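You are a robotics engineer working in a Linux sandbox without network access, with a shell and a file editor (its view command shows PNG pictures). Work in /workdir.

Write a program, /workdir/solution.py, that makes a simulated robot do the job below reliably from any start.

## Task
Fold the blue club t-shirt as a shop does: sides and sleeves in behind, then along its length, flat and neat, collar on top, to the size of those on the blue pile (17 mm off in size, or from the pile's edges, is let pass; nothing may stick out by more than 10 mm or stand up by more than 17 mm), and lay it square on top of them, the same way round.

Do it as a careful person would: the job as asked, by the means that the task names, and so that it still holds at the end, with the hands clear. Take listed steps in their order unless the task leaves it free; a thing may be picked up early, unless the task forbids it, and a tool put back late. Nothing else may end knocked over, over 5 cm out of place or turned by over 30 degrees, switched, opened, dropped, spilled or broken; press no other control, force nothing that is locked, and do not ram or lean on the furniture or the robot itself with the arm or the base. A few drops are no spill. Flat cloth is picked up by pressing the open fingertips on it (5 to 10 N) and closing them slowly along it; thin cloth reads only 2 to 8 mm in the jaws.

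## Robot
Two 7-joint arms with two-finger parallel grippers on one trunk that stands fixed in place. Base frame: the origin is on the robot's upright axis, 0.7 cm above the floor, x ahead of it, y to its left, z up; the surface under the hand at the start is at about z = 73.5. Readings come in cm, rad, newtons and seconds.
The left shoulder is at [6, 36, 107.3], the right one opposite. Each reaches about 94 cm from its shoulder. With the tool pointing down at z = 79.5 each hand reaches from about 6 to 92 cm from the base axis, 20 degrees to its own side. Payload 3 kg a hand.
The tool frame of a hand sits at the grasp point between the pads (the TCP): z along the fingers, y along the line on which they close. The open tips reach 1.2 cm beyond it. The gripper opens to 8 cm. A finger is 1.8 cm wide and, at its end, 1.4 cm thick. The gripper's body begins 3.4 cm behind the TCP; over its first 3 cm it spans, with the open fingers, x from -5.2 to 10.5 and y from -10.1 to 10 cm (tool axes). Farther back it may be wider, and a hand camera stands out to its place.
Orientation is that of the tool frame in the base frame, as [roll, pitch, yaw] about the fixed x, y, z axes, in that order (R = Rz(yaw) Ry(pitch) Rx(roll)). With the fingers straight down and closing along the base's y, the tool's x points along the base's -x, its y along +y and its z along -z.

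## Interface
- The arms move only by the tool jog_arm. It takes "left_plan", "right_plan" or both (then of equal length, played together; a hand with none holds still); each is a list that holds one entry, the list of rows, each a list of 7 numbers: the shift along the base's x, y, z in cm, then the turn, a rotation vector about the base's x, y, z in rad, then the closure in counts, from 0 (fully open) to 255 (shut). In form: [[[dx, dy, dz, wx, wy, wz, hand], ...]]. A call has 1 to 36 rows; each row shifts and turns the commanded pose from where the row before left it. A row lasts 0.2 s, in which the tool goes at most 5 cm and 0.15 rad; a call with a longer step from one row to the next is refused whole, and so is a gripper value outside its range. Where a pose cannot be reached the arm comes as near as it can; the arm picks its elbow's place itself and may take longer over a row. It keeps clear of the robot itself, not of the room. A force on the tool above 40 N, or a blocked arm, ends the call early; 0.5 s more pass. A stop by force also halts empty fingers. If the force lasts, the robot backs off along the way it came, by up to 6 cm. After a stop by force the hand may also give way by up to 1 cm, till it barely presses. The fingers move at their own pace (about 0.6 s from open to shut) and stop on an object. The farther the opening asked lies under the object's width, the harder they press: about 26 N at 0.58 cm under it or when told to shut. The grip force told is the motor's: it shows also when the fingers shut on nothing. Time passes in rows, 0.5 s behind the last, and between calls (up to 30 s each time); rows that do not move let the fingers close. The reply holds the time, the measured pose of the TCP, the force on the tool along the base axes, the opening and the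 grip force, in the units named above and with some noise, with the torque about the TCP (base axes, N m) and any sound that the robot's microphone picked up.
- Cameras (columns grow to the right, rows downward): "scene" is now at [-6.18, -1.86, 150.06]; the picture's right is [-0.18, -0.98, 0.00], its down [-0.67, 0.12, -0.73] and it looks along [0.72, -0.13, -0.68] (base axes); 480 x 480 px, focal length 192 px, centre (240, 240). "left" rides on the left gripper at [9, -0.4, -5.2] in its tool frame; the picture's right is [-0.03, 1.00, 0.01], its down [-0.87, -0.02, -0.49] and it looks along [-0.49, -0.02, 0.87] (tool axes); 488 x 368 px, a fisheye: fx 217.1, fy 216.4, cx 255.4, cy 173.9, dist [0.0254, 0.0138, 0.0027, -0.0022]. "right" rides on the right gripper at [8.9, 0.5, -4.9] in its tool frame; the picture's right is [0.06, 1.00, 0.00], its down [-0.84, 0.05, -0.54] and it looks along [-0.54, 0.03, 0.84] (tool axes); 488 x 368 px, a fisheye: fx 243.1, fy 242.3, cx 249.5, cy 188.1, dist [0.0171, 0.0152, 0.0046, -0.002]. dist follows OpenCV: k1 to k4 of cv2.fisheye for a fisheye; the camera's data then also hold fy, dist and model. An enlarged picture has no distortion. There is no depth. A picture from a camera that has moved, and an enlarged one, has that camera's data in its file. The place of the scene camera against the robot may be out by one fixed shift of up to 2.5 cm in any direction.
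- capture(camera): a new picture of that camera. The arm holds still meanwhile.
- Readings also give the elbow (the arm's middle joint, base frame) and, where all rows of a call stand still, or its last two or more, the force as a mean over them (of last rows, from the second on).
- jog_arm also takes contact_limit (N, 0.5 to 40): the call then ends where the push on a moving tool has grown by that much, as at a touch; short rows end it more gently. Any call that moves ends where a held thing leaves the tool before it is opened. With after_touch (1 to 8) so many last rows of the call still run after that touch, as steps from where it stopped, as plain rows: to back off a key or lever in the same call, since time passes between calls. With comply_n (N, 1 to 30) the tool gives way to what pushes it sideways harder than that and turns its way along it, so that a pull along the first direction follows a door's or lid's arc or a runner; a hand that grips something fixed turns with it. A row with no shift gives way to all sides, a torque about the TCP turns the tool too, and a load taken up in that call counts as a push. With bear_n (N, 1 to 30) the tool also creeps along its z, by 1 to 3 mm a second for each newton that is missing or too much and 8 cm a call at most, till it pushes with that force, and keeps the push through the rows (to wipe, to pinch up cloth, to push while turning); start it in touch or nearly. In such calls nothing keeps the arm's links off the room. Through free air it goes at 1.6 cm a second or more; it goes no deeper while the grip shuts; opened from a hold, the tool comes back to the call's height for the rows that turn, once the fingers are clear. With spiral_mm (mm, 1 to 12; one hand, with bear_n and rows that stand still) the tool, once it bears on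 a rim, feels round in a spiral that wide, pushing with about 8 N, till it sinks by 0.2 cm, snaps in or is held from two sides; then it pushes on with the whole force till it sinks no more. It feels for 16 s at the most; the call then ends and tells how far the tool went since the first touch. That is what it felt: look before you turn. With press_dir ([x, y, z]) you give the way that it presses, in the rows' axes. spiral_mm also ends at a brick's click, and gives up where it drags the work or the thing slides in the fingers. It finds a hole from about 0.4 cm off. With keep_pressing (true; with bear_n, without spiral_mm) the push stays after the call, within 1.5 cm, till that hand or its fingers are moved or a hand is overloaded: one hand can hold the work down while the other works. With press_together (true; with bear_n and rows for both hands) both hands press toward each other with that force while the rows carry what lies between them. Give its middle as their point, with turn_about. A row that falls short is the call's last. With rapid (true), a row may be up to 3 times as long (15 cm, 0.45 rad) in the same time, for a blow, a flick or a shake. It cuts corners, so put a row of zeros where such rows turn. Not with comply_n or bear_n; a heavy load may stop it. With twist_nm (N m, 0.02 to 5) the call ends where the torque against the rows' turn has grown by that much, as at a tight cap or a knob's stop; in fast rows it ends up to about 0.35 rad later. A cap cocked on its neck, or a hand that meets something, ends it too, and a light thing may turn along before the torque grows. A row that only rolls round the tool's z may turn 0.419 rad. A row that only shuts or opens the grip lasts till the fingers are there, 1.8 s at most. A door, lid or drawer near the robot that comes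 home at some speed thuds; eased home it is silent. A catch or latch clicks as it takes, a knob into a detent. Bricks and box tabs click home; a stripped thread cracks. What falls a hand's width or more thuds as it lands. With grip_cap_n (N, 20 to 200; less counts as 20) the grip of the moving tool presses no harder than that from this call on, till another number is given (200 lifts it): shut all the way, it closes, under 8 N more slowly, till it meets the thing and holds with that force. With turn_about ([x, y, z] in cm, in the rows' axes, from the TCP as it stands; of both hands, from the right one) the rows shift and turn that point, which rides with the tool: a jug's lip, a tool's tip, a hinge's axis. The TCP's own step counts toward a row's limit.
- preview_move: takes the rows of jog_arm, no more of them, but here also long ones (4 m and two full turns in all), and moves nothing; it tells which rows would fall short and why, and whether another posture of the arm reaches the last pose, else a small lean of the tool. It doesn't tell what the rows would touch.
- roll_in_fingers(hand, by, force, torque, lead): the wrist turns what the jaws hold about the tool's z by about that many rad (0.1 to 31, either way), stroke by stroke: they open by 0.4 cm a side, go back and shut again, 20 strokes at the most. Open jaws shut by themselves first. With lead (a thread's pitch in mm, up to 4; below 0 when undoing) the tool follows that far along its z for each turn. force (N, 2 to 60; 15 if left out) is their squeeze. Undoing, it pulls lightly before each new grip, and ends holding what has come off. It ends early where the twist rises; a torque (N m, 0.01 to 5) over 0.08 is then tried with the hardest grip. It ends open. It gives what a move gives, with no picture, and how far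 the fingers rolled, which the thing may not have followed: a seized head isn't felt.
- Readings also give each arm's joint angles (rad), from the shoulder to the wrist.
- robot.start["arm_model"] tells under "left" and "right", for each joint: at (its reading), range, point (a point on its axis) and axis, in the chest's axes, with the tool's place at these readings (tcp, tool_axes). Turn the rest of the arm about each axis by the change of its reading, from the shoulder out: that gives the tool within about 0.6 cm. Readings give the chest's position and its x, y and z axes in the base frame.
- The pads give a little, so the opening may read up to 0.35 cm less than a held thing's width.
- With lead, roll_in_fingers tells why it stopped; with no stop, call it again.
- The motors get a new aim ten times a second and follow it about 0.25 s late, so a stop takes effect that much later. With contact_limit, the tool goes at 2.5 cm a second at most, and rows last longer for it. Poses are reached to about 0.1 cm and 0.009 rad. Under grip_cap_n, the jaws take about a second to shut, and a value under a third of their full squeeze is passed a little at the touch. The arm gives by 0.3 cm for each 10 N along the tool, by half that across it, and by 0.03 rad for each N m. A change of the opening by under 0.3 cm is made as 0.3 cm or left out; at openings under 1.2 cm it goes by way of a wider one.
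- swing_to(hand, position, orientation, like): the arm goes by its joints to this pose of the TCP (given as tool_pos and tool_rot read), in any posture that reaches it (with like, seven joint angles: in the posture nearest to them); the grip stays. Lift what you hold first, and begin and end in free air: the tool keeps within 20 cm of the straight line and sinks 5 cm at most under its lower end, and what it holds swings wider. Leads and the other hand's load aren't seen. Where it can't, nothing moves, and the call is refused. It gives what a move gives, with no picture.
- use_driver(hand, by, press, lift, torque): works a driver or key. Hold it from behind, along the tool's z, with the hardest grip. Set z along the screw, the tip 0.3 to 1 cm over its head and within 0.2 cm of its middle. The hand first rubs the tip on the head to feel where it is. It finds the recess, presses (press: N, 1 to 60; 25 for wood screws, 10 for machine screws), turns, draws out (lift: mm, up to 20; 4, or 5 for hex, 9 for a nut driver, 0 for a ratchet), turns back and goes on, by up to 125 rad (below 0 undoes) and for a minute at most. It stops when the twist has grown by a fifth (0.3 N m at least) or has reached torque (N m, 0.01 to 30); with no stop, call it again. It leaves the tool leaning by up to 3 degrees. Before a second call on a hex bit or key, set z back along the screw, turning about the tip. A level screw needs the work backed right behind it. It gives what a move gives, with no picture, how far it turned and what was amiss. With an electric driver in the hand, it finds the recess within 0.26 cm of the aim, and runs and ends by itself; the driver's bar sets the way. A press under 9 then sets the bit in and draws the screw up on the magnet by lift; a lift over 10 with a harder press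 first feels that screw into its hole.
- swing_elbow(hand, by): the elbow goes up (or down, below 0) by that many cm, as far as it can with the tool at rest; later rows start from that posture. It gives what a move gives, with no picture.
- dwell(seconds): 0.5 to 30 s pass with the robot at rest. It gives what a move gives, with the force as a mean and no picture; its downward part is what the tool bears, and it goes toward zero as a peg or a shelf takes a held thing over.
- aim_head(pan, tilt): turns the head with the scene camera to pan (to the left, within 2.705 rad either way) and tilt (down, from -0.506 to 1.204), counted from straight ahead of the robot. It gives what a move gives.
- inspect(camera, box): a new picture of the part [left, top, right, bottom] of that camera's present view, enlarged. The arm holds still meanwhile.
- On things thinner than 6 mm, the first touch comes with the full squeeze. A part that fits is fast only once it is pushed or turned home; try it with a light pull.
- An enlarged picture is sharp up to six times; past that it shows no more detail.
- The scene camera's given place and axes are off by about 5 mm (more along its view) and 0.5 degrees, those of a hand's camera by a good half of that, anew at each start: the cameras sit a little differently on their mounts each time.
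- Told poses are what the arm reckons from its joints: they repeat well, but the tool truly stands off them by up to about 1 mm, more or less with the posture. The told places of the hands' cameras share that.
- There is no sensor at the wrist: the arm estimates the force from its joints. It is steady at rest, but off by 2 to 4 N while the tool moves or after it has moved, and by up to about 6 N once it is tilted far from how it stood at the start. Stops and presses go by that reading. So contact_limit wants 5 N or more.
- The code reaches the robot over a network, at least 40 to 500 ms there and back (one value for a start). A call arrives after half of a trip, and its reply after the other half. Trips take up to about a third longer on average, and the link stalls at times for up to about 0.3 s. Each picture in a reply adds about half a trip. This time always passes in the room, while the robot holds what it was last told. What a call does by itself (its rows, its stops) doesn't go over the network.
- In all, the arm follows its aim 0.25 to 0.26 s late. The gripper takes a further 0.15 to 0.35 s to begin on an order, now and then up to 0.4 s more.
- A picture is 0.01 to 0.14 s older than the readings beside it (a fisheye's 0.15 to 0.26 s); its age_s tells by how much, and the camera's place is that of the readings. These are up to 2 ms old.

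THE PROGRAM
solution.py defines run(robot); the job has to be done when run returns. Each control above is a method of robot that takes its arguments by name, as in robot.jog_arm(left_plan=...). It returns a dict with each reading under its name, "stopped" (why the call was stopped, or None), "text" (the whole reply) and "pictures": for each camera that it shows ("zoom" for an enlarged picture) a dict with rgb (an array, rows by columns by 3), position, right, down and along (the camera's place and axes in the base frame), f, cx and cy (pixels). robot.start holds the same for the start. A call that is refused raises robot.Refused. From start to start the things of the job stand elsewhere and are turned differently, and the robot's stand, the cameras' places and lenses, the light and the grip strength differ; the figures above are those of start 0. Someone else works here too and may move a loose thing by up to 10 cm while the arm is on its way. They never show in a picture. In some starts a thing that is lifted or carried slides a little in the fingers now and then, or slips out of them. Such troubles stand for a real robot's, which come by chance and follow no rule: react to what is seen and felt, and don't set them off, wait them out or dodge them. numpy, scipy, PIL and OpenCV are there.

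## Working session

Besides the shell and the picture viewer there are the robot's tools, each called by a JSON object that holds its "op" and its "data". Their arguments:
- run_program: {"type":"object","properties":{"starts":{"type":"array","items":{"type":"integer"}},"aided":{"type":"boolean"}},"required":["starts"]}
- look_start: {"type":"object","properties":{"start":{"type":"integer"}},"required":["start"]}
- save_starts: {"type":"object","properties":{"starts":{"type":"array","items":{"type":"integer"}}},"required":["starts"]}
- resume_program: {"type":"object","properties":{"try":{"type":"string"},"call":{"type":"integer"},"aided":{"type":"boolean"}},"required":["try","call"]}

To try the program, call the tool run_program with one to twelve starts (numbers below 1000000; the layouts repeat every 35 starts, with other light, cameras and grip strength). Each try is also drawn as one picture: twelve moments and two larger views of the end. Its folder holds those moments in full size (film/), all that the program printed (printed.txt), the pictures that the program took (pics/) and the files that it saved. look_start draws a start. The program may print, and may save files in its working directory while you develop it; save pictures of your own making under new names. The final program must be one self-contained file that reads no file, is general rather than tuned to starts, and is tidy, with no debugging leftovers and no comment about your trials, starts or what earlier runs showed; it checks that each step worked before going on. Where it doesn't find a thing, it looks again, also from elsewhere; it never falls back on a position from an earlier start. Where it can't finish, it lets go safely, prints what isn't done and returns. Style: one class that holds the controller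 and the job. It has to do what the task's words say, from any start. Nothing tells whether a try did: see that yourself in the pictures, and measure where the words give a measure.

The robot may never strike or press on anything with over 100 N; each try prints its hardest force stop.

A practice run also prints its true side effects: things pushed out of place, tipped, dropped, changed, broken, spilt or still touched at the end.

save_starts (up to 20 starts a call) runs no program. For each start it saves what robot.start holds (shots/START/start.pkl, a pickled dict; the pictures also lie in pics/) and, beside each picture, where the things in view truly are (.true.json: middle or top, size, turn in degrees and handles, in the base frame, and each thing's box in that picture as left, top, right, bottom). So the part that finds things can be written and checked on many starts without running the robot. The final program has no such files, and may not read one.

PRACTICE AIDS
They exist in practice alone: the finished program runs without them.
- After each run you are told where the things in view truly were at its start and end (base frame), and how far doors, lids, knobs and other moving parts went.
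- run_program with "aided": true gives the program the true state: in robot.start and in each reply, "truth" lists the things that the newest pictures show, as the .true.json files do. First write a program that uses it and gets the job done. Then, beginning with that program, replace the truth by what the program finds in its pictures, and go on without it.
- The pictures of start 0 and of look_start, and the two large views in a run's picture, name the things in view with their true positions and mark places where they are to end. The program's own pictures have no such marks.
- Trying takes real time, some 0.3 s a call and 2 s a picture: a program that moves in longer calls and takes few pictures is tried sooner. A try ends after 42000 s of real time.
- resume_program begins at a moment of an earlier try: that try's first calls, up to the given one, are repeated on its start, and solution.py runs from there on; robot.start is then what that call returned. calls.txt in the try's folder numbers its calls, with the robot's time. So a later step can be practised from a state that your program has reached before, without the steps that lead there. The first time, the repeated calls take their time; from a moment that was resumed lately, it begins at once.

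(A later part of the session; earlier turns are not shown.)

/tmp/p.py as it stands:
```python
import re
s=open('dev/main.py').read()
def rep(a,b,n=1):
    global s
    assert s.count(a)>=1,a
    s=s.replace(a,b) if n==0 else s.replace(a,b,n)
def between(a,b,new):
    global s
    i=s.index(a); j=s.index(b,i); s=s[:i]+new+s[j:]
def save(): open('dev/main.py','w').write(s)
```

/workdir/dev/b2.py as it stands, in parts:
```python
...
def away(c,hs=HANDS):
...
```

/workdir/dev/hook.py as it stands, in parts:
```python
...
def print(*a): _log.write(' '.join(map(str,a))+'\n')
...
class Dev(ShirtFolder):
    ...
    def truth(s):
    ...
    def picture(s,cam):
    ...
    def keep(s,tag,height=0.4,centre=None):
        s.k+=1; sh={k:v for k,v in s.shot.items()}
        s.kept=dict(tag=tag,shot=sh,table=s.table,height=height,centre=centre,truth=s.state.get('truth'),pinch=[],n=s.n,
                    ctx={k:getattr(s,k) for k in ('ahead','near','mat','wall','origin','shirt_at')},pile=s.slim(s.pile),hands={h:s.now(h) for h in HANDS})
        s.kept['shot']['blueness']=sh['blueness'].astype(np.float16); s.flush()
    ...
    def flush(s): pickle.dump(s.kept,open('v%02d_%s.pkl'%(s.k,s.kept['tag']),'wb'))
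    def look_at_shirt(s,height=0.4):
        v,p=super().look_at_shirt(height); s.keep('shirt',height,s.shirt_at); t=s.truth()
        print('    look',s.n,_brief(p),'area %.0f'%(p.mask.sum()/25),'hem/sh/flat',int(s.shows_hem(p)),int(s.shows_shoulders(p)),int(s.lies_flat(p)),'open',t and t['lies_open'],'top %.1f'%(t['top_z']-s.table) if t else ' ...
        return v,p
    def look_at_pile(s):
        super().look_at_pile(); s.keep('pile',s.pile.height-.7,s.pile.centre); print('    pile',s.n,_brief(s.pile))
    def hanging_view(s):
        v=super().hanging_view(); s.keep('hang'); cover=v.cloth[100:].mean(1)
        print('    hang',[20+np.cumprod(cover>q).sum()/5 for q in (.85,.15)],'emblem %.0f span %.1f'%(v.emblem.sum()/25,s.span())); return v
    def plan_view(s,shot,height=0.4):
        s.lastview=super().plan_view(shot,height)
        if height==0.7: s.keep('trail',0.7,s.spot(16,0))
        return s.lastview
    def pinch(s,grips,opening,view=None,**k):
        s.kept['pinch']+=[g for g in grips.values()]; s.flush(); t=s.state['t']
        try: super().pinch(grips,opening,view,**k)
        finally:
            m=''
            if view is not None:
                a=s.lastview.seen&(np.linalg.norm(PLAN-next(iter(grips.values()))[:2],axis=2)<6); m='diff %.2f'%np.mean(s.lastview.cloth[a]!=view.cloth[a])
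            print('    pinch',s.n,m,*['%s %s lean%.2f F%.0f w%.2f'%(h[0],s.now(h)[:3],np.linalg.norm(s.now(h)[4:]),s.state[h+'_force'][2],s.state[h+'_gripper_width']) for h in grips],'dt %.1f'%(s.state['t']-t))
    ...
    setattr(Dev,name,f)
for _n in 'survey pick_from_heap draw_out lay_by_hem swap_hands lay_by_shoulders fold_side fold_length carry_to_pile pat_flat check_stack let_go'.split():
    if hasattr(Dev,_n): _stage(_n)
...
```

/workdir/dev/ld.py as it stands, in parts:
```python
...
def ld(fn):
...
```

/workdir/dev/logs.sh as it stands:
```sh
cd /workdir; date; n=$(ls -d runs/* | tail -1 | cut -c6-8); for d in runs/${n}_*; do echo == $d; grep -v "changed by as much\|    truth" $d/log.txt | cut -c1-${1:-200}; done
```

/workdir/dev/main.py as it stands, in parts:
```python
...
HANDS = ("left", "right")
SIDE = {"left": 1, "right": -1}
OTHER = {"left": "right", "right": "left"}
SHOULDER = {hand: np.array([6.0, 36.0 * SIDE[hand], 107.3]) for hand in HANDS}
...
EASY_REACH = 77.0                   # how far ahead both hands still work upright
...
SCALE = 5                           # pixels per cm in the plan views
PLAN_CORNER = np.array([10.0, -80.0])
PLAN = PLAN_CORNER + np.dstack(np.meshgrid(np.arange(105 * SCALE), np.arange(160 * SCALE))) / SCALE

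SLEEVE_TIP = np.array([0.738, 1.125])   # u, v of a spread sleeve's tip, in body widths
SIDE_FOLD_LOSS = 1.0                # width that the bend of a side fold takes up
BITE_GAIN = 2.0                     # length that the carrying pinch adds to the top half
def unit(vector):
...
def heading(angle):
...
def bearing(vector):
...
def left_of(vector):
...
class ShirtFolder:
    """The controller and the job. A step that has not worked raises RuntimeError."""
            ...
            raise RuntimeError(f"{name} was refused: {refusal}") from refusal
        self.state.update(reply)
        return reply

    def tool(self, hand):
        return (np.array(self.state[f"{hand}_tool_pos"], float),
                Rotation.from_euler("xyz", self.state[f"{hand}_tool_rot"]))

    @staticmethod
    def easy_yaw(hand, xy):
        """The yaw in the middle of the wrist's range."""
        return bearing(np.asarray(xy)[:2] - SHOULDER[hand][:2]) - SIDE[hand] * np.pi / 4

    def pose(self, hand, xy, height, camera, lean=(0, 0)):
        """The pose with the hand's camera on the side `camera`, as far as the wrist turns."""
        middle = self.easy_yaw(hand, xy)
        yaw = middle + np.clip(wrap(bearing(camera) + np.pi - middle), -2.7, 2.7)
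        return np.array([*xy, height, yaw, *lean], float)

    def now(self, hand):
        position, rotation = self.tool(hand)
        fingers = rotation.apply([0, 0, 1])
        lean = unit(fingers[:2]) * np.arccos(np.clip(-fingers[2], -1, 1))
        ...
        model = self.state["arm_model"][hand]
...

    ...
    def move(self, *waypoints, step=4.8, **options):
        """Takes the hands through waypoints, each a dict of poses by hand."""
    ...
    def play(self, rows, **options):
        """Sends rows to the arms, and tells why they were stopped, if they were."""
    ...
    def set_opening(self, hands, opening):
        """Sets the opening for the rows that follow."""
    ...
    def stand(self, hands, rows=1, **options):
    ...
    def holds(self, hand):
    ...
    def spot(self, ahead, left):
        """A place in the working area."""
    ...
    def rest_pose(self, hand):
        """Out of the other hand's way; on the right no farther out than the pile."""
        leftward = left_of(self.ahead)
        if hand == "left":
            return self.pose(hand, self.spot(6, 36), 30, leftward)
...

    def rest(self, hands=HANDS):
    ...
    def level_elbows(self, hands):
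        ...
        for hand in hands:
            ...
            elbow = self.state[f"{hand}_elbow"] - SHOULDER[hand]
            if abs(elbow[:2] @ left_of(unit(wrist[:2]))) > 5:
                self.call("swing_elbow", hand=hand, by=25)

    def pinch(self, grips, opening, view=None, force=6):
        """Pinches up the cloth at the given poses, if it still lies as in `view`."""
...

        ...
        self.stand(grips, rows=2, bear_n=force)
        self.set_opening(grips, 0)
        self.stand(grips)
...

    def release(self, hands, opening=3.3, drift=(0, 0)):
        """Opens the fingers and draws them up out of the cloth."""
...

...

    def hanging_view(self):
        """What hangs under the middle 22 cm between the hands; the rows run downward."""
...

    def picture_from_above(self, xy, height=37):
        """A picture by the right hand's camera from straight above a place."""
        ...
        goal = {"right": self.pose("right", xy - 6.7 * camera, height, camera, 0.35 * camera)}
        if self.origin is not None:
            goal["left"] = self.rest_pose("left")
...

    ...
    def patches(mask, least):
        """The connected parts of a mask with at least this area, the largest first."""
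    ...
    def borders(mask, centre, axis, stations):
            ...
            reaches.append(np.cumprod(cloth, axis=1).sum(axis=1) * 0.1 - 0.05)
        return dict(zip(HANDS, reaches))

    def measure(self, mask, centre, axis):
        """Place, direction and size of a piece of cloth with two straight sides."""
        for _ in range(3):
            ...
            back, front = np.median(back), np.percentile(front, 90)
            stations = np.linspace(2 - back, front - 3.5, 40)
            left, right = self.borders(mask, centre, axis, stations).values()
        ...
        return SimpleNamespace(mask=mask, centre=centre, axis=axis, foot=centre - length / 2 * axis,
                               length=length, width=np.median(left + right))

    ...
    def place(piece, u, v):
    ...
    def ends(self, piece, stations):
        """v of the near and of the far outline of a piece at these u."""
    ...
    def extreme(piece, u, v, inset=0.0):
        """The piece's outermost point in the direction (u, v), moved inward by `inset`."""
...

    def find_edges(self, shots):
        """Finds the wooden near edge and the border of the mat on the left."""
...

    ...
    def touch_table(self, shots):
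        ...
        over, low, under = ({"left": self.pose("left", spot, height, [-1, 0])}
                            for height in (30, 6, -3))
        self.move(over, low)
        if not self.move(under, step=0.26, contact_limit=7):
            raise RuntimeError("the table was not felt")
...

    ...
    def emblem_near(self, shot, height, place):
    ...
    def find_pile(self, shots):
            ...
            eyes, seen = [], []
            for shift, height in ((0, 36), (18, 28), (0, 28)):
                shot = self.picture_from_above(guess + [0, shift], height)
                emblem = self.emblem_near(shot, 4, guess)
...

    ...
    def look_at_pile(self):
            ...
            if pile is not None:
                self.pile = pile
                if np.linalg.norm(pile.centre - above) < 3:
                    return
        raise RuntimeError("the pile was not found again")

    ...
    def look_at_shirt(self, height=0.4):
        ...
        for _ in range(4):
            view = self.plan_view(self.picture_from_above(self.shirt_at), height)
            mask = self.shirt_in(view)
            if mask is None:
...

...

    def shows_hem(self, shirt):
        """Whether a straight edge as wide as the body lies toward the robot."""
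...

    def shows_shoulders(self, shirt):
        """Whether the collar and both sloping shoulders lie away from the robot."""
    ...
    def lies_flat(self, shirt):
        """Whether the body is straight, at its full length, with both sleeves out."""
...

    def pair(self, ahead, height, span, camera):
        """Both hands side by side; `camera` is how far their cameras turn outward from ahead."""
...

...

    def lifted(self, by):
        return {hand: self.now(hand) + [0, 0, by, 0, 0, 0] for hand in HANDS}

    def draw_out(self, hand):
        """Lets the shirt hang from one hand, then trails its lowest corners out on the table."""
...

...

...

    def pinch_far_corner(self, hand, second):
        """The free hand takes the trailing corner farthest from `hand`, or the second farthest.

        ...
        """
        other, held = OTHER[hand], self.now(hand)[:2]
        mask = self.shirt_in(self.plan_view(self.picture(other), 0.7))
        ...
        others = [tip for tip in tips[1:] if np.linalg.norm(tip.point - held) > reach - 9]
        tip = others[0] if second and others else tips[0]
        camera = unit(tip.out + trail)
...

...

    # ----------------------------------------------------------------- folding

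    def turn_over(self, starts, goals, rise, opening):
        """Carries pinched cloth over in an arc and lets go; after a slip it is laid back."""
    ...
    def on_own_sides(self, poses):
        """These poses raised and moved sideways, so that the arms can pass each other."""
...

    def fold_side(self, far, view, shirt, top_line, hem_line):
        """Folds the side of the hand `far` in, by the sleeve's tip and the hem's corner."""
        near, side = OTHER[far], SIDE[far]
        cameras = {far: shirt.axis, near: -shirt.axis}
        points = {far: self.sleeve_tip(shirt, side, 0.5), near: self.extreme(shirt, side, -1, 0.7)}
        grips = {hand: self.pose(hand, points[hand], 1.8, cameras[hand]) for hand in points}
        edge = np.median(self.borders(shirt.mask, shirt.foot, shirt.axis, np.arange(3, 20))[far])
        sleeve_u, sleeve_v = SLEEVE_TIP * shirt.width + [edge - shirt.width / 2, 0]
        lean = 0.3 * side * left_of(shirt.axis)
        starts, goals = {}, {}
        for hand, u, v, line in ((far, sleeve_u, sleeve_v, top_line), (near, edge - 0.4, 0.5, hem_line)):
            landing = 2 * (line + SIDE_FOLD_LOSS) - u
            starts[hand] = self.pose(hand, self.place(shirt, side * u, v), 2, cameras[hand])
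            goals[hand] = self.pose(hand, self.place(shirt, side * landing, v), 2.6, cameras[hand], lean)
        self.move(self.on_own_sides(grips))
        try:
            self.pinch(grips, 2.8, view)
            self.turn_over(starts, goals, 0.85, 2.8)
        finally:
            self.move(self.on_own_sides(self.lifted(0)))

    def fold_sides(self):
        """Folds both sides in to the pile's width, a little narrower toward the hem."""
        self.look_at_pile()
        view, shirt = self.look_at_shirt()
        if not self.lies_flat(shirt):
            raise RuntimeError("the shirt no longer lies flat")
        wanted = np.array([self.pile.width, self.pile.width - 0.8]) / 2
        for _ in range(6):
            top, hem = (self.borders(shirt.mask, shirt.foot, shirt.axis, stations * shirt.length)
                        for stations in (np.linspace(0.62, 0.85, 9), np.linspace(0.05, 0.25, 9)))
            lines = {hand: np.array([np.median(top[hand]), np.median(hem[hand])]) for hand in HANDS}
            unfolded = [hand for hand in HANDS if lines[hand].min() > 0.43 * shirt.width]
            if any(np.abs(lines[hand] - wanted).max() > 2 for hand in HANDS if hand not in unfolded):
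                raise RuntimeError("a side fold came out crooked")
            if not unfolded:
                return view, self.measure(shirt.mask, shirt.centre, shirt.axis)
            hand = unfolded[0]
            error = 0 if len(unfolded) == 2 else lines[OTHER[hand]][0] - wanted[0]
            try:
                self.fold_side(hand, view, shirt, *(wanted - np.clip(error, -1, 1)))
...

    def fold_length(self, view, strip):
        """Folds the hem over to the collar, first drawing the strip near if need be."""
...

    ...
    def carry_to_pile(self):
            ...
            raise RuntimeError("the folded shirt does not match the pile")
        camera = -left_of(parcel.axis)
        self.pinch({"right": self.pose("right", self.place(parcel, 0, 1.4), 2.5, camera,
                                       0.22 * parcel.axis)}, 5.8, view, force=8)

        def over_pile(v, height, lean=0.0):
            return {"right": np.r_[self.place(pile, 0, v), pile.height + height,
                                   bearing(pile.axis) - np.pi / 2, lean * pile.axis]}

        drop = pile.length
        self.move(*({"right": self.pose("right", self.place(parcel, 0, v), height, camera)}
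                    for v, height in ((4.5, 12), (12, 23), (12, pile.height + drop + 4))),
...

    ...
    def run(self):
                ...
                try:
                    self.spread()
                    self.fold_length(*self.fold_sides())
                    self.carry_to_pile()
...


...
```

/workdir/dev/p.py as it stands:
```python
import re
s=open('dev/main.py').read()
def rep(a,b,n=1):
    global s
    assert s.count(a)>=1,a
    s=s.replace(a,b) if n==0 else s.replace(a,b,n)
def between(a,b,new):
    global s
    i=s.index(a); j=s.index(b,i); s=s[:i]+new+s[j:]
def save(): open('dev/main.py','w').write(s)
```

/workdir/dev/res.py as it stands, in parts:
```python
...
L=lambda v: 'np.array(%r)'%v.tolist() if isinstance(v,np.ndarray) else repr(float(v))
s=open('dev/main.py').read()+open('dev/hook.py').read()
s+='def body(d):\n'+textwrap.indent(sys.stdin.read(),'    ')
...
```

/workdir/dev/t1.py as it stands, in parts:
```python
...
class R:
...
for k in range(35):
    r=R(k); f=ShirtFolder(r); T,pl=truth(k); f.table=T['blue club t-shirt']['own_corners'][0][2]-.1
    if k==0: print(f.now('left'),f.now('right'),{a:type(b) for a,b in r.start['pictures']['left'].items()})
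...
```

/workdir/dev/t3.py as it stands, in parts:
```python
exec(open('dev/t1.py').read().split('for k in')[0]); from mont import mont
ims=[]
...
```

```bash
cd /workdir && cat > /tmp/e.py <<'EOF'
exec(open('dev/p.py').read())
rep('''SLEEVE_TIP = np.array([0.738, 1.125])   # u, v of a spread sleeve's tip, in body widths
''','''# The rough cut of the shirt as u, v: hem, armpit, cuff, sleeve's tip, shoulder, collar, neck.
HALF_CUT = np.array([[15.5, 0], [15.5, 25], [19, 24.5], [24, 33], [15, 39.5], [5, 43.5], [0, 42.4]])
CUT = np.vstack([HALF_CUT, HALF_CUT[::-1] * [-1, 1]])
CORNERS = {"hem": CUT[[0, -1]], "sleeves": CUT[[3, -4]]}

''')
rep("left_of(unit(wrist[:2]))) > 5:","left_of(unit(wrist[:2]))) > 9:")
between('''    def pinch(self, grips''','''        self.set_opening(grips, 0)''','''    def press(self, grips, opening, view, force):
        """Sets the fingertips on the cloth at the given poses, if it still lies as in `view`."""
        def raised(by):
            return {hand: pose + [0, 0, by, 0, 0, 0] for hand, pose in grips.items()}

        self.set_opening(grips, opening)
        if view is not None:
            self.move(raised(9))
            hand = next(iter(grips))
            close = self.plan_view(self.picture(hand))
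            around = close.seen & (np.linalg.norm(PLAN - grips[hand][:2], axis=2) < 6)
            if np.mean(close.cloth[around] != view.cloth[around]) > 0.25:
                raise RuntimeError("the shirt was moved")
        self.move(raised(9), raised(2), raised(0.7), raised(0))
        self.stand(grips, rows=5, bear_n=force)

    def pinch(self, grips, opening, view=None, force=6):
        self.press(grips, opening, view, force)
''')
rep('''    def release(self, hands, opening=3.3''','''    def slide(self, grips, view, shift):
        """Draws the cloth over the table under the fingertips."""
        self.press(grips, 0.5, view, 6)
        parts = self.parts([shift], 1.2, 1)
        self.play({hand: [[*(shift / parts), 0, 0, 0, 0, self.closure[hand]]] * parts
                   for hand in grips}, bear_n=6)
        self.move(self.lifted(6, grips))

    def lifted(self, by, hands=HANDS):
        return {hand: self.now(hand) + [0, 0, by, 0, 0, 0] for hand in hands}

    def release(self, hands, opening=3.3''')
between('''    def hanging_view(self):''','''        if self.origin is not None:''','''    def picture_from_above(self, xy, height=41, aside=0):
        """A picture by the right hand's camera from above a place, or from this far to its left."""
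        camera = heading(bearing(xy - SHOULDER["right"][:2]) - 0.6)
        goal = {"right": self.pose("right", xy - 6.3 * camera + [0, aside], height, camera, 0.4 * camera)}
''')
rep('''            for shift, height in ((0, 36), (18, 28), (0, 28)):
                shot = self.picture_from_above(guess + [0, shift], height)''','''            for height, aside in ((36, 0), (28, 18), (28, 0)):
                shot = self.picture_from_above(guess, height, aside)''')
rep("for height in (30, 6, -3))","for height in (30, 4.8, -2))"); rep("step=0.26, contact_limit=7","step=0.14, contact_limit=6")
rep('''    def measure(self, mask, centre, axis):
        """Place, direction and size of a piece of cloth with two straight sides."""''','''    def measure(self, mask, centre, axis):
        """Place, direction and size of a piece of cloth whose sides are straight up to the armpits."""''')
rep("np.linspace(2 - back, front - 3.5, 40)","np.linspace(2 - back, min(front - 3.5, 23 - back), 40)")
between('''        leftward = left_of(self.ahead)
        hem = max(''','''    def find_edges''','''        self.choose_origin()
        self.shirt_at = self.spot(20, 0)

    def choose_origin(self):
        """Puts the working area before the robot, between the mat and the pile."""
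        hem = max(self.near + 1.5, 35)
        side = max(-(hem + 20) * self.ahead[1], self.pile.centre @ left_of(self.ahead) + 41)
        self.origin = hem * self.ahead + min(side, self.mat - 28) * left_of(self.ahead)

''')
rep('''                self.pile = pile
                if np.linalg''','''                self.pile = pile
                self.choose_origin()
                if np.linalg''')
rep('''            view = self.plan_view(self.picture_from_above(self.shirt_at), height)
''','''            shot = self.picture_from_above(self.shirt_at)
            emblem = self.emblem_near(shot, self.pile.height, self.pile.emblem)
            if emblem is not None and 2.5 < np.linalg.norm(emblem[0] - self.pile.emblem) < 15:
                self.look_at_pile()
            view = self.plan_view(shot, height)
''')
between('''    def shows_hem(self, shirt):''','''    def pair(self, ahead''','''    def recognise(self, shirt):
        """Fits the cut, folded once across the table, to the outline.

        Gives how well it fits, the way from hem to collar, and the corners that lie open.
        """
        size, middle = 72, np.array([0, 21])
        row, column = np.mgrid[:size + 16, :size + 16] - (size + 16) / 2
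        frames = [np.array([left_of(axis), axis]) for axis in
                  (heading(bearing(self.ahead) + turn) for turn in np.linspace(-0.3, 0.3, 5))]
        outlines = [self.sample(shirt.mask, shirt.middle + np.dstack([column, row]) @ frame)
                    for frame in frames]
        best = SimpleNamespace(match=0)
        for angle in np.linspace(0, 2 * np.pi, 60, endpoint=False):
            turn = np.array([heading(angle), left_of(heading(angle))])
            whole = cv2.fillPoly(np.zeros((4 * size,) * 2, np.float32),
                                 [np.int32(4 * ((CUT - middle) @ turn + size / 2))], 1)[::4, ::4]
            for crease in range(0, 29, 2):
                line = size // 2 + crease
                folded = whole * (np.arange(size) < line)[:, None]
                flap = slice(2 * line - size, line)
                folded[flap] = np.maximum(folded[flap], whole[:line - 1:-1])
                for frame, outline in zip(frames, outlines):
                    _, shared, _, at = cv2.minMaxLoc(cv2.matchTemplate(outline, folded, cv2.TM_CCORR))
                    match = shared / (outline.sum() + folded.sum() - shared)
                    if match > best.match:
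                        best = SimpleNamespace(match=match, turn=turn, crease=crease, frame=frame,
                                               shift=np.array(at) - 8, axis=turn[1] @ frame)
        tips = self.tips(shirt.mask, 4)
        for name, corners in CORNERS.items():
            corners = (corners - middle) @ best.turn
            corners[:, 1] = best.crease - np.abs(best.crease - corners[:, 1])
            found = []
            for corner in shirt.middle + (corners + best.shift) @ best.frame:
                tip = min(tips, key=lambda tip: np.linalg.norm(tip.point - corner))
                if best.match > 0.8 and np.linalg.norm(tip.point - corner) < 6:
                    found.append(tip)
            setattr(best, name, sorted(found, key=lambda tip: -tip.point @ left_of(self.ahead)))
        return best

    def body_is_flat(self, shirt):
        """Whether the body is straight and at its full length, with the hem's corners out."""
        sides = self.borders(shirt.mask, shirt.foot, shirt.axis, np.linspace(4, 20, 17))
        corners = [self.extreme(shirt, side, -1) - self.place(shirt, side * shirt.width / 2, 0)
                   for side in (1, -1)]
        drops = shirt.length - self.ends(shirt, [13, -13])[1]
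        return (1.3 < shirt.length / shirt.width < 1.46 and shirt.length > 40
                and all(np.abs(side - shirt.width / 2).max() < 1.2 for side in sides.values())
                and np.linalg.norm(corners, axis=1).max() < 2
                and drops.min() > 1.5 and drops.max() < 5.5
                and shirt.foot @ self.ahead > self.near + 0.5)

    def sleeve_is_out(self, shirt, side):
        tip = self.extreme(shirt, side, 0.3) - shirt.foot
        return side * tip @ left_of(shirt.axis) + 0.3 * tip @ shirt.axis > 1.01 * shirt.width

    def spread(self):
        """Works the shirt from any state till it lies flat on its face, hem toward the robot."""
        picker, slides = "left", 0
        for _ in range(24):
            try:
                holding = [hand for hand in HANDS if self.holds(hand)]
                if holding:
                    picker = holding[-1]
                    self.draw_out(picker)
                    self.pinch_far_corner(picker)
                    self.lay_hanging_side_out()
                view, shirt = self.look_at_shirt()
                fit = self.recognise(shirt)
                unfolded = fit.match > 0.85 and fit.axis @ self.ahead > 0.85 and shirt.length > 38
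                if not unfolded:
                    self.unfold(view, shirt, fit, OTHER[picker])
                elif (view.emblem & shirt.mask).sum() > 8 * SCALE ** 2:
                    sleeve = self.place(shirt, *CORNERS["sleeves"][0])
                    self.pick(view, shirt, "right", lambda point: -np.linalg.norm(point - sleeve))
                elif self.body_is_flat(shirt) and all(self.sleeve_is_out(shirt, side) for side in (1, -1)):
                    return view, shirt
                elif self.body_is_flat(shirt) and slides < 4:
                    slides += 1
                    self.unroll_sleeve(view, shirt)
                else:
                    slides = 0
                    self.lay_by_shoulders(view, shirt)
            except RuntimeError as setback:
                print(f"Spreading goes on after a setback: {setback}.")
                holding = [hand for hand in HANDS if self.holds(hand)]
                self.release([hand for hand in HANDS if hand not in holding[-1:]])
        raise RuntimeError("the shirt could not be spread out")

    def unfold(self, view, shirt, fit, hand):
        """Takes up the hem if it lies open, else the sleeves, else one corner with `hand`."""
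        def both_in_reach(tips):
            return (len(tips) == 2 and np.linalg.norm(tips[0].point - tips[1].point) > 20
                    and all(self.in_reach(hand, tip.point) for hand, tip in zip(HANDS, tips)))

        if both_in_reach(fit.hem):
            self.lay_by_hem(view, *fit.hem)
        elif both_in_reach(fit.sleeves):
            across = fit.sleeves[0].point - fit.sleeves[1].point
            grips = {hand: self.pose(hand, tip.point - 1.3 * tip.out, 1.9, SIDE[hand] * across)
                     for hand, tip in zip(HANDS, fit.sleeves)}
            self.move(self.on_own_sides(grips))
            self.pinch(grips, 3.5, view)
            self.lay_hanging_side_out()
        elif shirt.mask.sum() > 600 * SCALE ** 2:
            self.pick(view, shirt, hand, lambda point: -point @ self.ahead)
        else:
            self.pick(view, shirt, hand, lambda point: np.linalg.norm(point - shirt.middle))

    def in_reach(self, hand, point):
        return np.linalg.norm(point - SHOULDER[hand][:2]) < 86 and point @ self.ahead > self.near + 0.5

    def pick(self, view, shirt, hand, merit):
        """Takes the tip with the greatest merit that is in reach, with `hand` if it can."""
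        for tip in sorted(self.tips(shirt.mask, 6), key=lambda tip: -merit(tip.point)):
            point = tip.point - 1.8 * tip.out
            for taker in (hand, OTHER[hand]):
                if self.in_reach(taker, point):
                    self.rest([OTHER[taker]])
                    self.pinch({taker: self.pose(taker, point, 2.1, tip.out)}, 5, view)
                    return
        raise RuntimeError("no part of the shirt is in reach")

''')
between('''    def lifted(self, by):
''','''    def draw_out''','')
between('''    def pinch_far_corner(self, hand, second):''','''        other, held =''','''    def pinch_far_corner(self, hand):
        """The free hand takes the second farthest trailing corner, else the farthest.

        Seen from a sleeve, a corner of the hem is the farthest and the other sleeve the next.
        """
''')
between('''        tip = others[0] if second''','''    # ----------------------------------------------------------------- folding''','''        tip = (others or tips)[0]
        self.pinch({other: self.pose(other, tip.point - 1.1 * tip.out, 1.9, tip.out + trail)}, 3.5)

    def lay_hanging_side_out(self):
        """Lets the shirt hang from both hands and lays its lower side toward the robot."""
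        span = self.span() - 0.5
        self.move(self.lifted(5), *(self.pair(ahead, height, span, np.pi / 2) for ahead, height
                                    in ((14, 42), (-2, 41), (8, 34), (35, 14), (33, 4))))
        self.release(HANDS)
        self.shirt_at = self.spot(22, 0)

    def lay_by_hem(self, view, left, right):
        """Hangs the shirt from the corners of its hem and lays it down with the collar away."""
        across = unit(left.point - right.point)
        grips = {hand: self.pose(hand, tip.point - 1.5 * tip.out - 0.3 * SIDE[hand] * across, 1.8,
                                 left_of(across)) for hand, tip in zip(HANDS, (left, right))}
        self.move(self.on_own_sides(grips))
        self.pinch(grips, 3.2, view)
        span = self.span()
        end = min(3, EASY_REACH - 37 - self.origin @ self.ahead)
        self.move(self.lifted(5), self.pair(20, 36, span, np.pi),
                  self.pair(end + 45, 45, span, np.pi))
        self.move(*(self.pair(end + ahead, height, span, np.pi) for ahead, height
                    in ((44, 42.5), (38, 39), (23, 24), (8, 8), (0, 2.2))), step=4)
        self.release(HANDS)
        self.shirt_at = self.spot(end + 22, 0)

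    def lay_by_shoulders(self, view, shirt):
        """Hangs the shirt from its shoulders and draws it flat onto the table, hem first."""
        half = 0.43 * shirt.width
        tops = dict(zip(HANDS, self.ends(shirt, [half, -half])[1]))
        self.pinch({hand: self.pose(hand, self.place(shirt, SIDE[hand] * half, tops[hand] - 1.3), 1.8,
                                    heading(bearing(shirt.axis) + 0.35 * SIDE[hand]))
                    for hand in HANDS}, 3.2, view)
        span, drop = self.span(), 1.24 * shirt.width
        self.move(self.lifted(6), self.pair(18, drop - 1, span, 0.35),
                  self.pair(8, drop + 6, span, 0.35))
        self.move(*(self.pair(ahead, height, span, 0.35) for ahead, height
                    in ((-4, drop + 2), (4, drop - 5), (drop - 5.5, 7), (drop + 0.5, 2))), step=4)
        self.release(HANDS)
        self.shirt_at = self.spot(22, 0)

    def side_grips(self, far, shirt, sleeve_inset, hem_inset):
        """Poses on the side of the hand `far`: its own at the sleeve, the other's at the hem."""
        near, side = OTHER[far], SIDE[far]
        return {far: self.pose(far, self.extreme(shirt, side, 0.2, sleeve_inset) - 0.3 * shirt.axis,
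                               1.7, shirt.axis),
                near: self.pose(near, self.extreme(shirt, side, -1, hem_inset), 1.7, -shirt.axis)}

    def unroll_sleeve(self, view, shirt):
        """Draws the shirt sideways, which rolls the trailing sleeve out from under itself."""
        leftward = left_of(self.ahead)
        offset = (self.place(shirt, 0, 30) - self.origin) @ leftward
        far = "left" if offset < 4 else "right"
        grips = self.side_grips(far, shirt, 2.2, 3)
        shift = (4 + 5.5 * SIDE[far] - offset) * leftward
        self.move(self.on_own_sides(grips))
        try:
            self.slide(grips, view, shift)
        finally:
            self.move(self.on_own_sides(self.lifted(0)))
        self.shirt_at = self.shirt_at + shift

''')
between('''    def fold_side(self, far''','''    def fold_length''','''    def fold_side(self, far, view, shirt, top_line, hem_line):
        """Folds the side of the hand `far` in, along a line that lies this far from the middle."""
        outward = SIDE[far] * left_of(shirt.axis)
        grips = self.side_grips(far, shirt, 1.2, 1.3)
        goals = {}
        for hand, line in ((far, top_line), (OTHER[far], hem_line)):
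            flap = (grips[hand][:2] - shirt.foot) @ outward - line - SIDE_FOLD_LOSS
            goals[hand] = np.r_[grips[hand][:2] - 2 * flap * outward, 2.6, grips[hand][3], 0.3 * outward]
        self.move(self.on_own_sides(grips))
        try:
            self.pinch(grips, 2.8, view)
            self.turn_over(grips, goals, 0.85, 2.8)
        finally:
            self.move(self.on_own_sides(self.lifted(0)))

    def fold_sides(self, view, shirt):
        """Folds both sides in to the pile's width, a little narrower toward the hem."""
        half = shirt.width / 2
        wanted = np.array([self.pile.width, self.pile.width - 0.8]) / 2
        for _ in range(7):
            top, hem = (self.borders(shirt.mask, shirt.foot, shirt.axis, stations * shirt.length)
                        for stations in (np.linspace(0.62, 0.85, 9), np.linspace(0.05, 0.25, 9)))
            lines = {hand: np.array([np.median(top[hand]), np.median(hem[hand])]) for hand in HANDS}
            unfolded = [hand for hand in ("right", "left") if lines[hand][0] - lines[hand][1] > 3]
            if not unfolded:
                return view, shirt
            hand = unfolded[0]
            target = lines[hand][1] - half + wanted
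            if len(unfolded) == 1:
                error = lines[OTHER[hand]] + target - 2 * wanted
                if np.abs(error).max() > 2.5:
                    raise RuntimeError("a side fold came out crooked")
                target -= np.clip(error, -1.5, 1.5)
            try:
                self.fold_side(hand, view, shirt, *target)
            except RuntimeError as setback:
                print(f"The side fold is tried again: {setback}.")
            view, shirt = self.look_at_shirt()
        raise RuntimeError("the sides could not be folded")

''')
between('''    @staticmethod
    def borders(''','''        return dict(zip(HANDS, reaches))''','''    @staticmethod
    def sample(mask, points):
        column, row = np.moveaxis((points - PLAN_CORNER) * SCALE, -1, 0)
        return ndimage.map_coordinates(mask.astype(np.float32), [row, column], order=0)

    def borders(self, mask, centre, axis, stations):
        """How far the cloth goes to the left and to the right of stations on a line."""
        ticks = np.arange(0, 32, 0.1)
        reaches = []
        for side in (1, -1):
            cloth = self.sample(mask, centre + np.asarray(stations, float)[:, None, None] * axis
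                                + side * ticks[:, None] * left_of(axis))
            reaches.append(np.cumprod(cloth, axis=1).sum(axis=1) * 0.1 - 0.05)
''')
rep('''                               length=length, width=np.median(left + right))''','''                               length=length, width=np.median(left + right),
                               middle=PLAN[mask].mean(axis=0))''')
rep('''                    self.spread()
                    self.fold_length(*self.fold_sides())''','''                    self.fold_length(*self.fold_sides(*self.spread()))''')
rep('''        camera = -left_of(parcel.axis)
''','''        quarter = min((np.pi / 2, -np.pi / 2), key=lambda turn: max(
            abs(bearing(parcel.axis) + turn - self.easy_yaw("right", parcel.foot)),
            abs(bearing(pile.axis) - turn - self.easy_yaw("right", pile.foot))))
        yaw = bearing(parcel.axis) + quarter
''')
rep('''        self.pinch({"right": self.pose("right", self.place(parcel, 0, 1.4), 2.5, camera,
                                       0.22 * parcel.axis)}, 5.8, view, force=8)''','''        self.pinch({"right": np.r_[self.place(parcel, 0, 1.8), 2.5, yaw, 0.22 * parcel.axis]},
                   5.8, view, force=8)''')
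rep("bearing(pile.axis) - np.pi / 2, lean","bearing(pile.axis) - quarter, lean")
rep('''self.pose("right", self.place(parcel, 0, v), height, camera)}''','''np.r_[self.place(parcel, 0, v), height, yaw, 0, 0]}''')
save()
h=open('dev/hook.py').read()
h=h.replace("'hem/sh/flat',int(s.shows_hem(p)),int(s.shows_shoulders(p)),int(s.lies_flat(p))","'flat/sl',int(s.body_is_flat(p)),int(s.sleeve_is_out(p,1)),int(s.sleeve_is_out(p,-1))")
i=h.index("    def hanging_view"); j=h.index("    def plan_view")
h=h[:i]+'''    def recognise(s,p):
        f=super().recognise(p); print('    fit %.2f axis %.0f crease %d hem %d sleeves %d'%(f.match,np.degrees(bearing(f.axis)),f.crease,len(f.hem),len(f.sleeves))); return f
    def slide(s,grips,view,shift):
        s.kept['pinch']+=[g for g in grips.values()]; s.flush(); super().slide(grips,view,shift); print('    slide',s.n,shift)
    def release(s,hands,*a,**k):
        s.lastw={h:s.state[h+'_gripper_width'] for h in HANDS}; super().release(hands,*a,**k)
'''+h[j:]
h=h.replace("        try: super().pinch(grips,opening,view,**k)\n","        try: super().pinch(grips,opening,view,**k)\n        except RuntimeError: print('    MISS',getattr(s,'lastw','')); raise\n")
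h=h.replace("survey pick_from_heap draw_out lay_by_hem swap_hands","survey pick draw_out lay_hanging_side_out lay_by_hem unroll_sleeve")
open('dev/hook.py','w').write(h)
EOF
python3 /tmp/e.py && cat > dev/t4.py <<'EOF'
exec(open('dev/ld.py').read()); import time
for fn in sys.argv[1:]:
    f,d,v,p=shirt(fn); t=time.time(); r=f.recognise(p); C=np.array(d['T']['own_corners'])[:,:2]
    who=lambda tips:[(int(np.linalg.norm(C-x.point,axis=1).argmin()),round(float(np.linalg.norm(C-x.point,axis=1).min()),1)) for x in tips]
    print(fn[5:-10],'area %d m%.2f ax%.0f cr%d'%(p.mask.sum()/25,r.match,np.degrees(bearing(r.axis)),r.crease),'hem',who(r.hem),'sl',who(r.sleeves),'flat',int(f.body_is_flat(p)),int(f.sleeve_is_out(p,1)),int(f.sleeve_is_out(p,-1)),'%.1fs'%(time.time()-t))
EOF
python3 dev/t4.py runs/019*/v*shirt.pkl runs/020*/v*shirt.pkl
cat > /tmp/a.py <<'EOF'
exec(open('dev/t1.py').read().split('for k in')[0])
for k in range(0,35,2):
    r=R(k); f=ShirtFolder(r); T,pl=truth(k); t=T['blue club t-shirt']; f.table=t['own_corners'][0][2]-.1; s=str(k)
    for c in ('right','left'):
        v=f.plan_view(f.picture(c)); ms=[m for m in f.patches(v.cloth,100) if np.linalg.norm(PLAN[m].mean(0)-t['centre'][:2])<8 and v.seen[ndimage.binary_dilation(m)].all()]
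        if ms: m=ms[0]; s+=str(sorted([(round(float(np.linalg.norm(x.point-PLAN[m].mean(0))),1),round(np.linalg.norm(x.point-t['own_corners'][3][:2]))) for x in f.tips(m,6)])[::-1][:3])
    print(s)
EOF
python3 /tmp/a.py
```

```text
019_start10/v02 area 354 m0.43 ax-61 cr2 hem [] sl [] flat 0 0 0 2.4s
019_start10/v07 area 968 m0.90 ax12 cr8 hem [(1, 2.7), (0, 2.6)] sl [(2, 0.5), (3, 4.8)] flat 0 0 0 2.4s
019_start10/v09 area 1436 m0.95 ax19 cr24 hem [(0, 3.2)] sl [(3, 1.4)] flat 0 0 1 2.4s
019_start10/v10 area 1401 m0.94 ax16 cr22 hem [(1, 0.6), (0, 0.6)] sl [(2, 4.4)] flat 1 0 0 2.4s
019_start10/v11 area 1397 m0.94 ax16 cr22 hem [(1, 0.2), (0, 0.6)] sl [(2, 4.4)] flat 1 0 0 2.3s
019_start10/v13 area 1398 m0.94 ax16 cr22 hem [(1, 0.2), (0, 1.0)] sl [(2, 4.5)] flat 1 0 0 2.3s
019_start10/v14 area 913 m0.66 ax19 cr18 hem [] sl [] flat 0 1 1 2.4s
019_start10/v15 area 912 m0.66 ax19 cr18 hem [] sl [] flat 0 1 1 2.3s
019_start15/v02 area 358 m0.45 ax99 cr0 hem [] sl [] flat 0 0 0 2.4s
019_start15/v05 area 1048 m0.89 ax12 cr10 hem [(1, 0.7), (0, 2.7)] sl [(3, 4.1)] flat 0 0 0 2.5s
019_start15/v07 area 1397 m0.93 ax-1 cr24 hem [(1, 0.4), (0, 2.3)] sl [(2, 5.6)] flat 0 0 0 2.4s
019_start15/v09 area 1395 m0.93 ax-1 cr24 hem [(1, 0.4), (0, 2.3)] sl [(2, 5.5)] flat 0 0 0 2.6s
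019_start15/v10 area 1391 m0.93 ax-1 cr24 hem [(1, 0.4), (0, 2.1)] sl [] flat 0 0 0 2.2s
019_start15/v11 area 1388 m0.93 ax-1 cr24 hem [(1, 0.4), (0, 2.3)] sl [(2, 5.1)] flat 1 0 0 2.3s
019_start15/v12 area 1373 m0.93 ax3 cr22 hem [(1, 1.3), (0, 0.8)] sl [] flat 1 0 0 2.4s
019_start15/v14 area 1376 m0.93 ax3 cr22 hem [(1, 1.0), (0, 0.8)] sl [] flat 1 0 0 2.3s
019_start15/v15 area 881 m0.65 ax7 cr16 hem [] sl [] flat 0 0 1 2.5s
019_start15/v16 area 885 m0.65 ax7 cr16 hem [] sl [] flat 0 0 1 2.4s
019_start15/v23 area 934 m0.84 ax138 cr6 hem [] sl [(3, 2.5), (2, 0.6)] flat 0 0 1 2.4s
019_start15/v24 area 923 m0.84 ax138 cr6 hem [] sl [(3, 2.0), (2, 0.9)] flat 0 0 1 2.4s
019_start15/v25 area 918 m0.84 ax132 cr6 hem [(2, 10.1)] sl [(3, 1.9), (2, 0.7)] flat 0 0 1 2.5s
019_start7/v02 area 359 m0.44 ax-92 cr2 hem [] sl [] flat 0 0 0 2.4s
019_start7/v15 area 811 m0.84 ax-145 cr4 hem [] sl [(1, 4.1), (2, 6.8)] flat 0 0 0 2.4s
020_start15/v01 area 1376 m0.93 ax3 cr22 hem [(1, 1.0), (0, 0.8)] sl [] flat 1 0 0 2.5s
020_start15/v02 area 1441 m0.95 ax1 cr24 hem [(1, 1.0), (0, 0.7)] sl [(3, 0.8)] flat 1 0 1 2.6s
020_start15/v03 area 1458 m0.93 ax9 cr20 hem [(1, 0.9), (0, 0.9)] sl [(2, 1.3), (3, 0.9)] flat 1 1 1 2.5s
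0[(14.7, 4), (13.0, 24), (12.9, 21)][(15.5, 23), (15.0, 7), (12.9, 21)]
2[(15.4, 23), (15.0, 7), (13.0, 21)]
4[(15.3, 25), (14.8, 4), (14.3, 25)][(14.6, 23), (14.5, 5), (12.2, 13)]
6[(14.5, 4), (13.2, 22), (13.0, 23)][(14.8, 6), (14.7, 23), (12.5, 21)]
8[(15.1, 25), (14.9, 4), (14.1, 25)][(15.3, 23), (15.3, 7), (12.9, 20)]
10[(14.0, 4), (13.3, 23), (13.3, 21)][(14.7, 23), (14.5, 5), (13.5, 14)]
12[(14.5, 4), (13.0, 23), (12.8, 21)][(15.4, 24), (14.8, 5), (13.7, 14)]
14[(14.7, 4), (14.0, 24), (13.5, 24)][(14.6, 6), (14.4, 23), (12.6, 21)]
16[(14.9, 4), (14.4, 25), (13.9, 25)][(14.8, 23), (14.7, 5), (12.2, 11)]
18[(14.3, 4), (13.0, 21), (12.9, 23)][(15.2, 23), (14.8, 6), (12.7, 13)]
20
22[(14.2, 4), (13.4, 22), (12.8, 23)][(15.7, 24), (15.0, 6), (14.3, 15)]
24[(14.4, 4), (14.3, 24), (13.6, 24)][(14.8, 24), (14.7, 5), (12.3, 21)]
26[(14.5, 4), (13.4, 22), (13.0, 23)][(15.1, 24), (14.9, 6), (12.5, 21)]
28[(14.7, 24), (14.3, 4), (13.6, 24)][(14.7, 24), (14.6, 5), (12.2, 21)]
30[(15.5, 23), (15.3, 7), (13.2, 21)]
32[(14.4, 23), (14.4, 4), (12.8, 14)]
34[(14.5, 23), (14.4, 4), (13.5, 24)][(15.2, 23), (15.0, 7), (12.8, 21)]
```

```bash
cd /workdir && cat > /tmp/a.py <<'EOF'
exec(open('dev/t1.py').read().split('for k in')[0]); exec(open('dev/ld.py').read())
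M=[]
for k in range(0,35):
    r=R(k); f=ShirtFolder(r); T,pl=truth(k); t=T['blue club t-shirt']; f.table=t['own_corners'][0][2]-.1
    for c in ('right',):
        v=f.plan_view(f.picture(c)); ms=[m for m in f.patches(v.cloth,100) if np.linalg.norm(PLAN[m].mean(0)-t['centre'][:2])<8 and v.seen[ndimage.binary_dilation(m)].all()]
        if ms: M.append((ms[0],t['own_corners'][3][:2]))
for fn in glob.glob('runs/019*/v02*'):
    f,d,v,p=shirt(fn); M.append((p.mask,d['T']['own_corners'][3][:2]))
for rad in (6,8,10,12,15):
    o=[]
    for m,c in M:
        P=PLAN[m]; t=[((np.linalg.norm(P-x.point,axis=1)<rad).sum(),np.linalg.norm(x.point-c)<8) for x in f.tips(m,6)]
        o.append(min(a for a,b in t if not b)/min(a for a,b in t if b))
    print(rad,np.round(np.array(o)*100).astype(int))
EOF
python3 /tmp/a.py
```

```text
6 [114  93 102 106  97 106 107  81 101 113 107 109 116 111 101 101 112  97  92 109 101  80 106 104  98 100 109  95 100 103 101]
8 [118 101 108 112 104 111 114  91 109 119 113 115 121 114 107 107 114 104  99 115 108  91 112 110 104 108 113 101 102 105 105]
10 [122 105  98 117 111 102 109  98 114 122 103 112 117 110 110 113 108 109 104 113 104 102 115 109  99 110 117 102 107 108 109]
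12 [119 104  94 112 118  97 104 105 117 119  99 107 112 105 105 113 103 105 109 108  99 111 110 103  95 104 113  98 112 113 114]
15 [118 101  93 112 117  96 105 108 115 117  99 108 112 105 105 111 103 103 107 108  99 114 109 102  94 103 113  97 114 114 115]
```

```bash
cd /workdir && cat > /tmp/e.py <<'EOF'
exec(open('dev/p.py').read())
rep('''            self.pick(view, shirt, hand, lambda point: np.linalg.norm(point - shirt.middle))''','''            self.pick(view, shirt, hand,
                      lambda point: np.mean(np.linalg.norm(PLAN[shirt.mask] - point, axis=1) > 11))''')
save()
EOF
python3 /tmp/e.py
sh dev/build.sh "Dev.REAL=2700; Dev.STOP_AT='let_go'"
```

```text
(no output)
```

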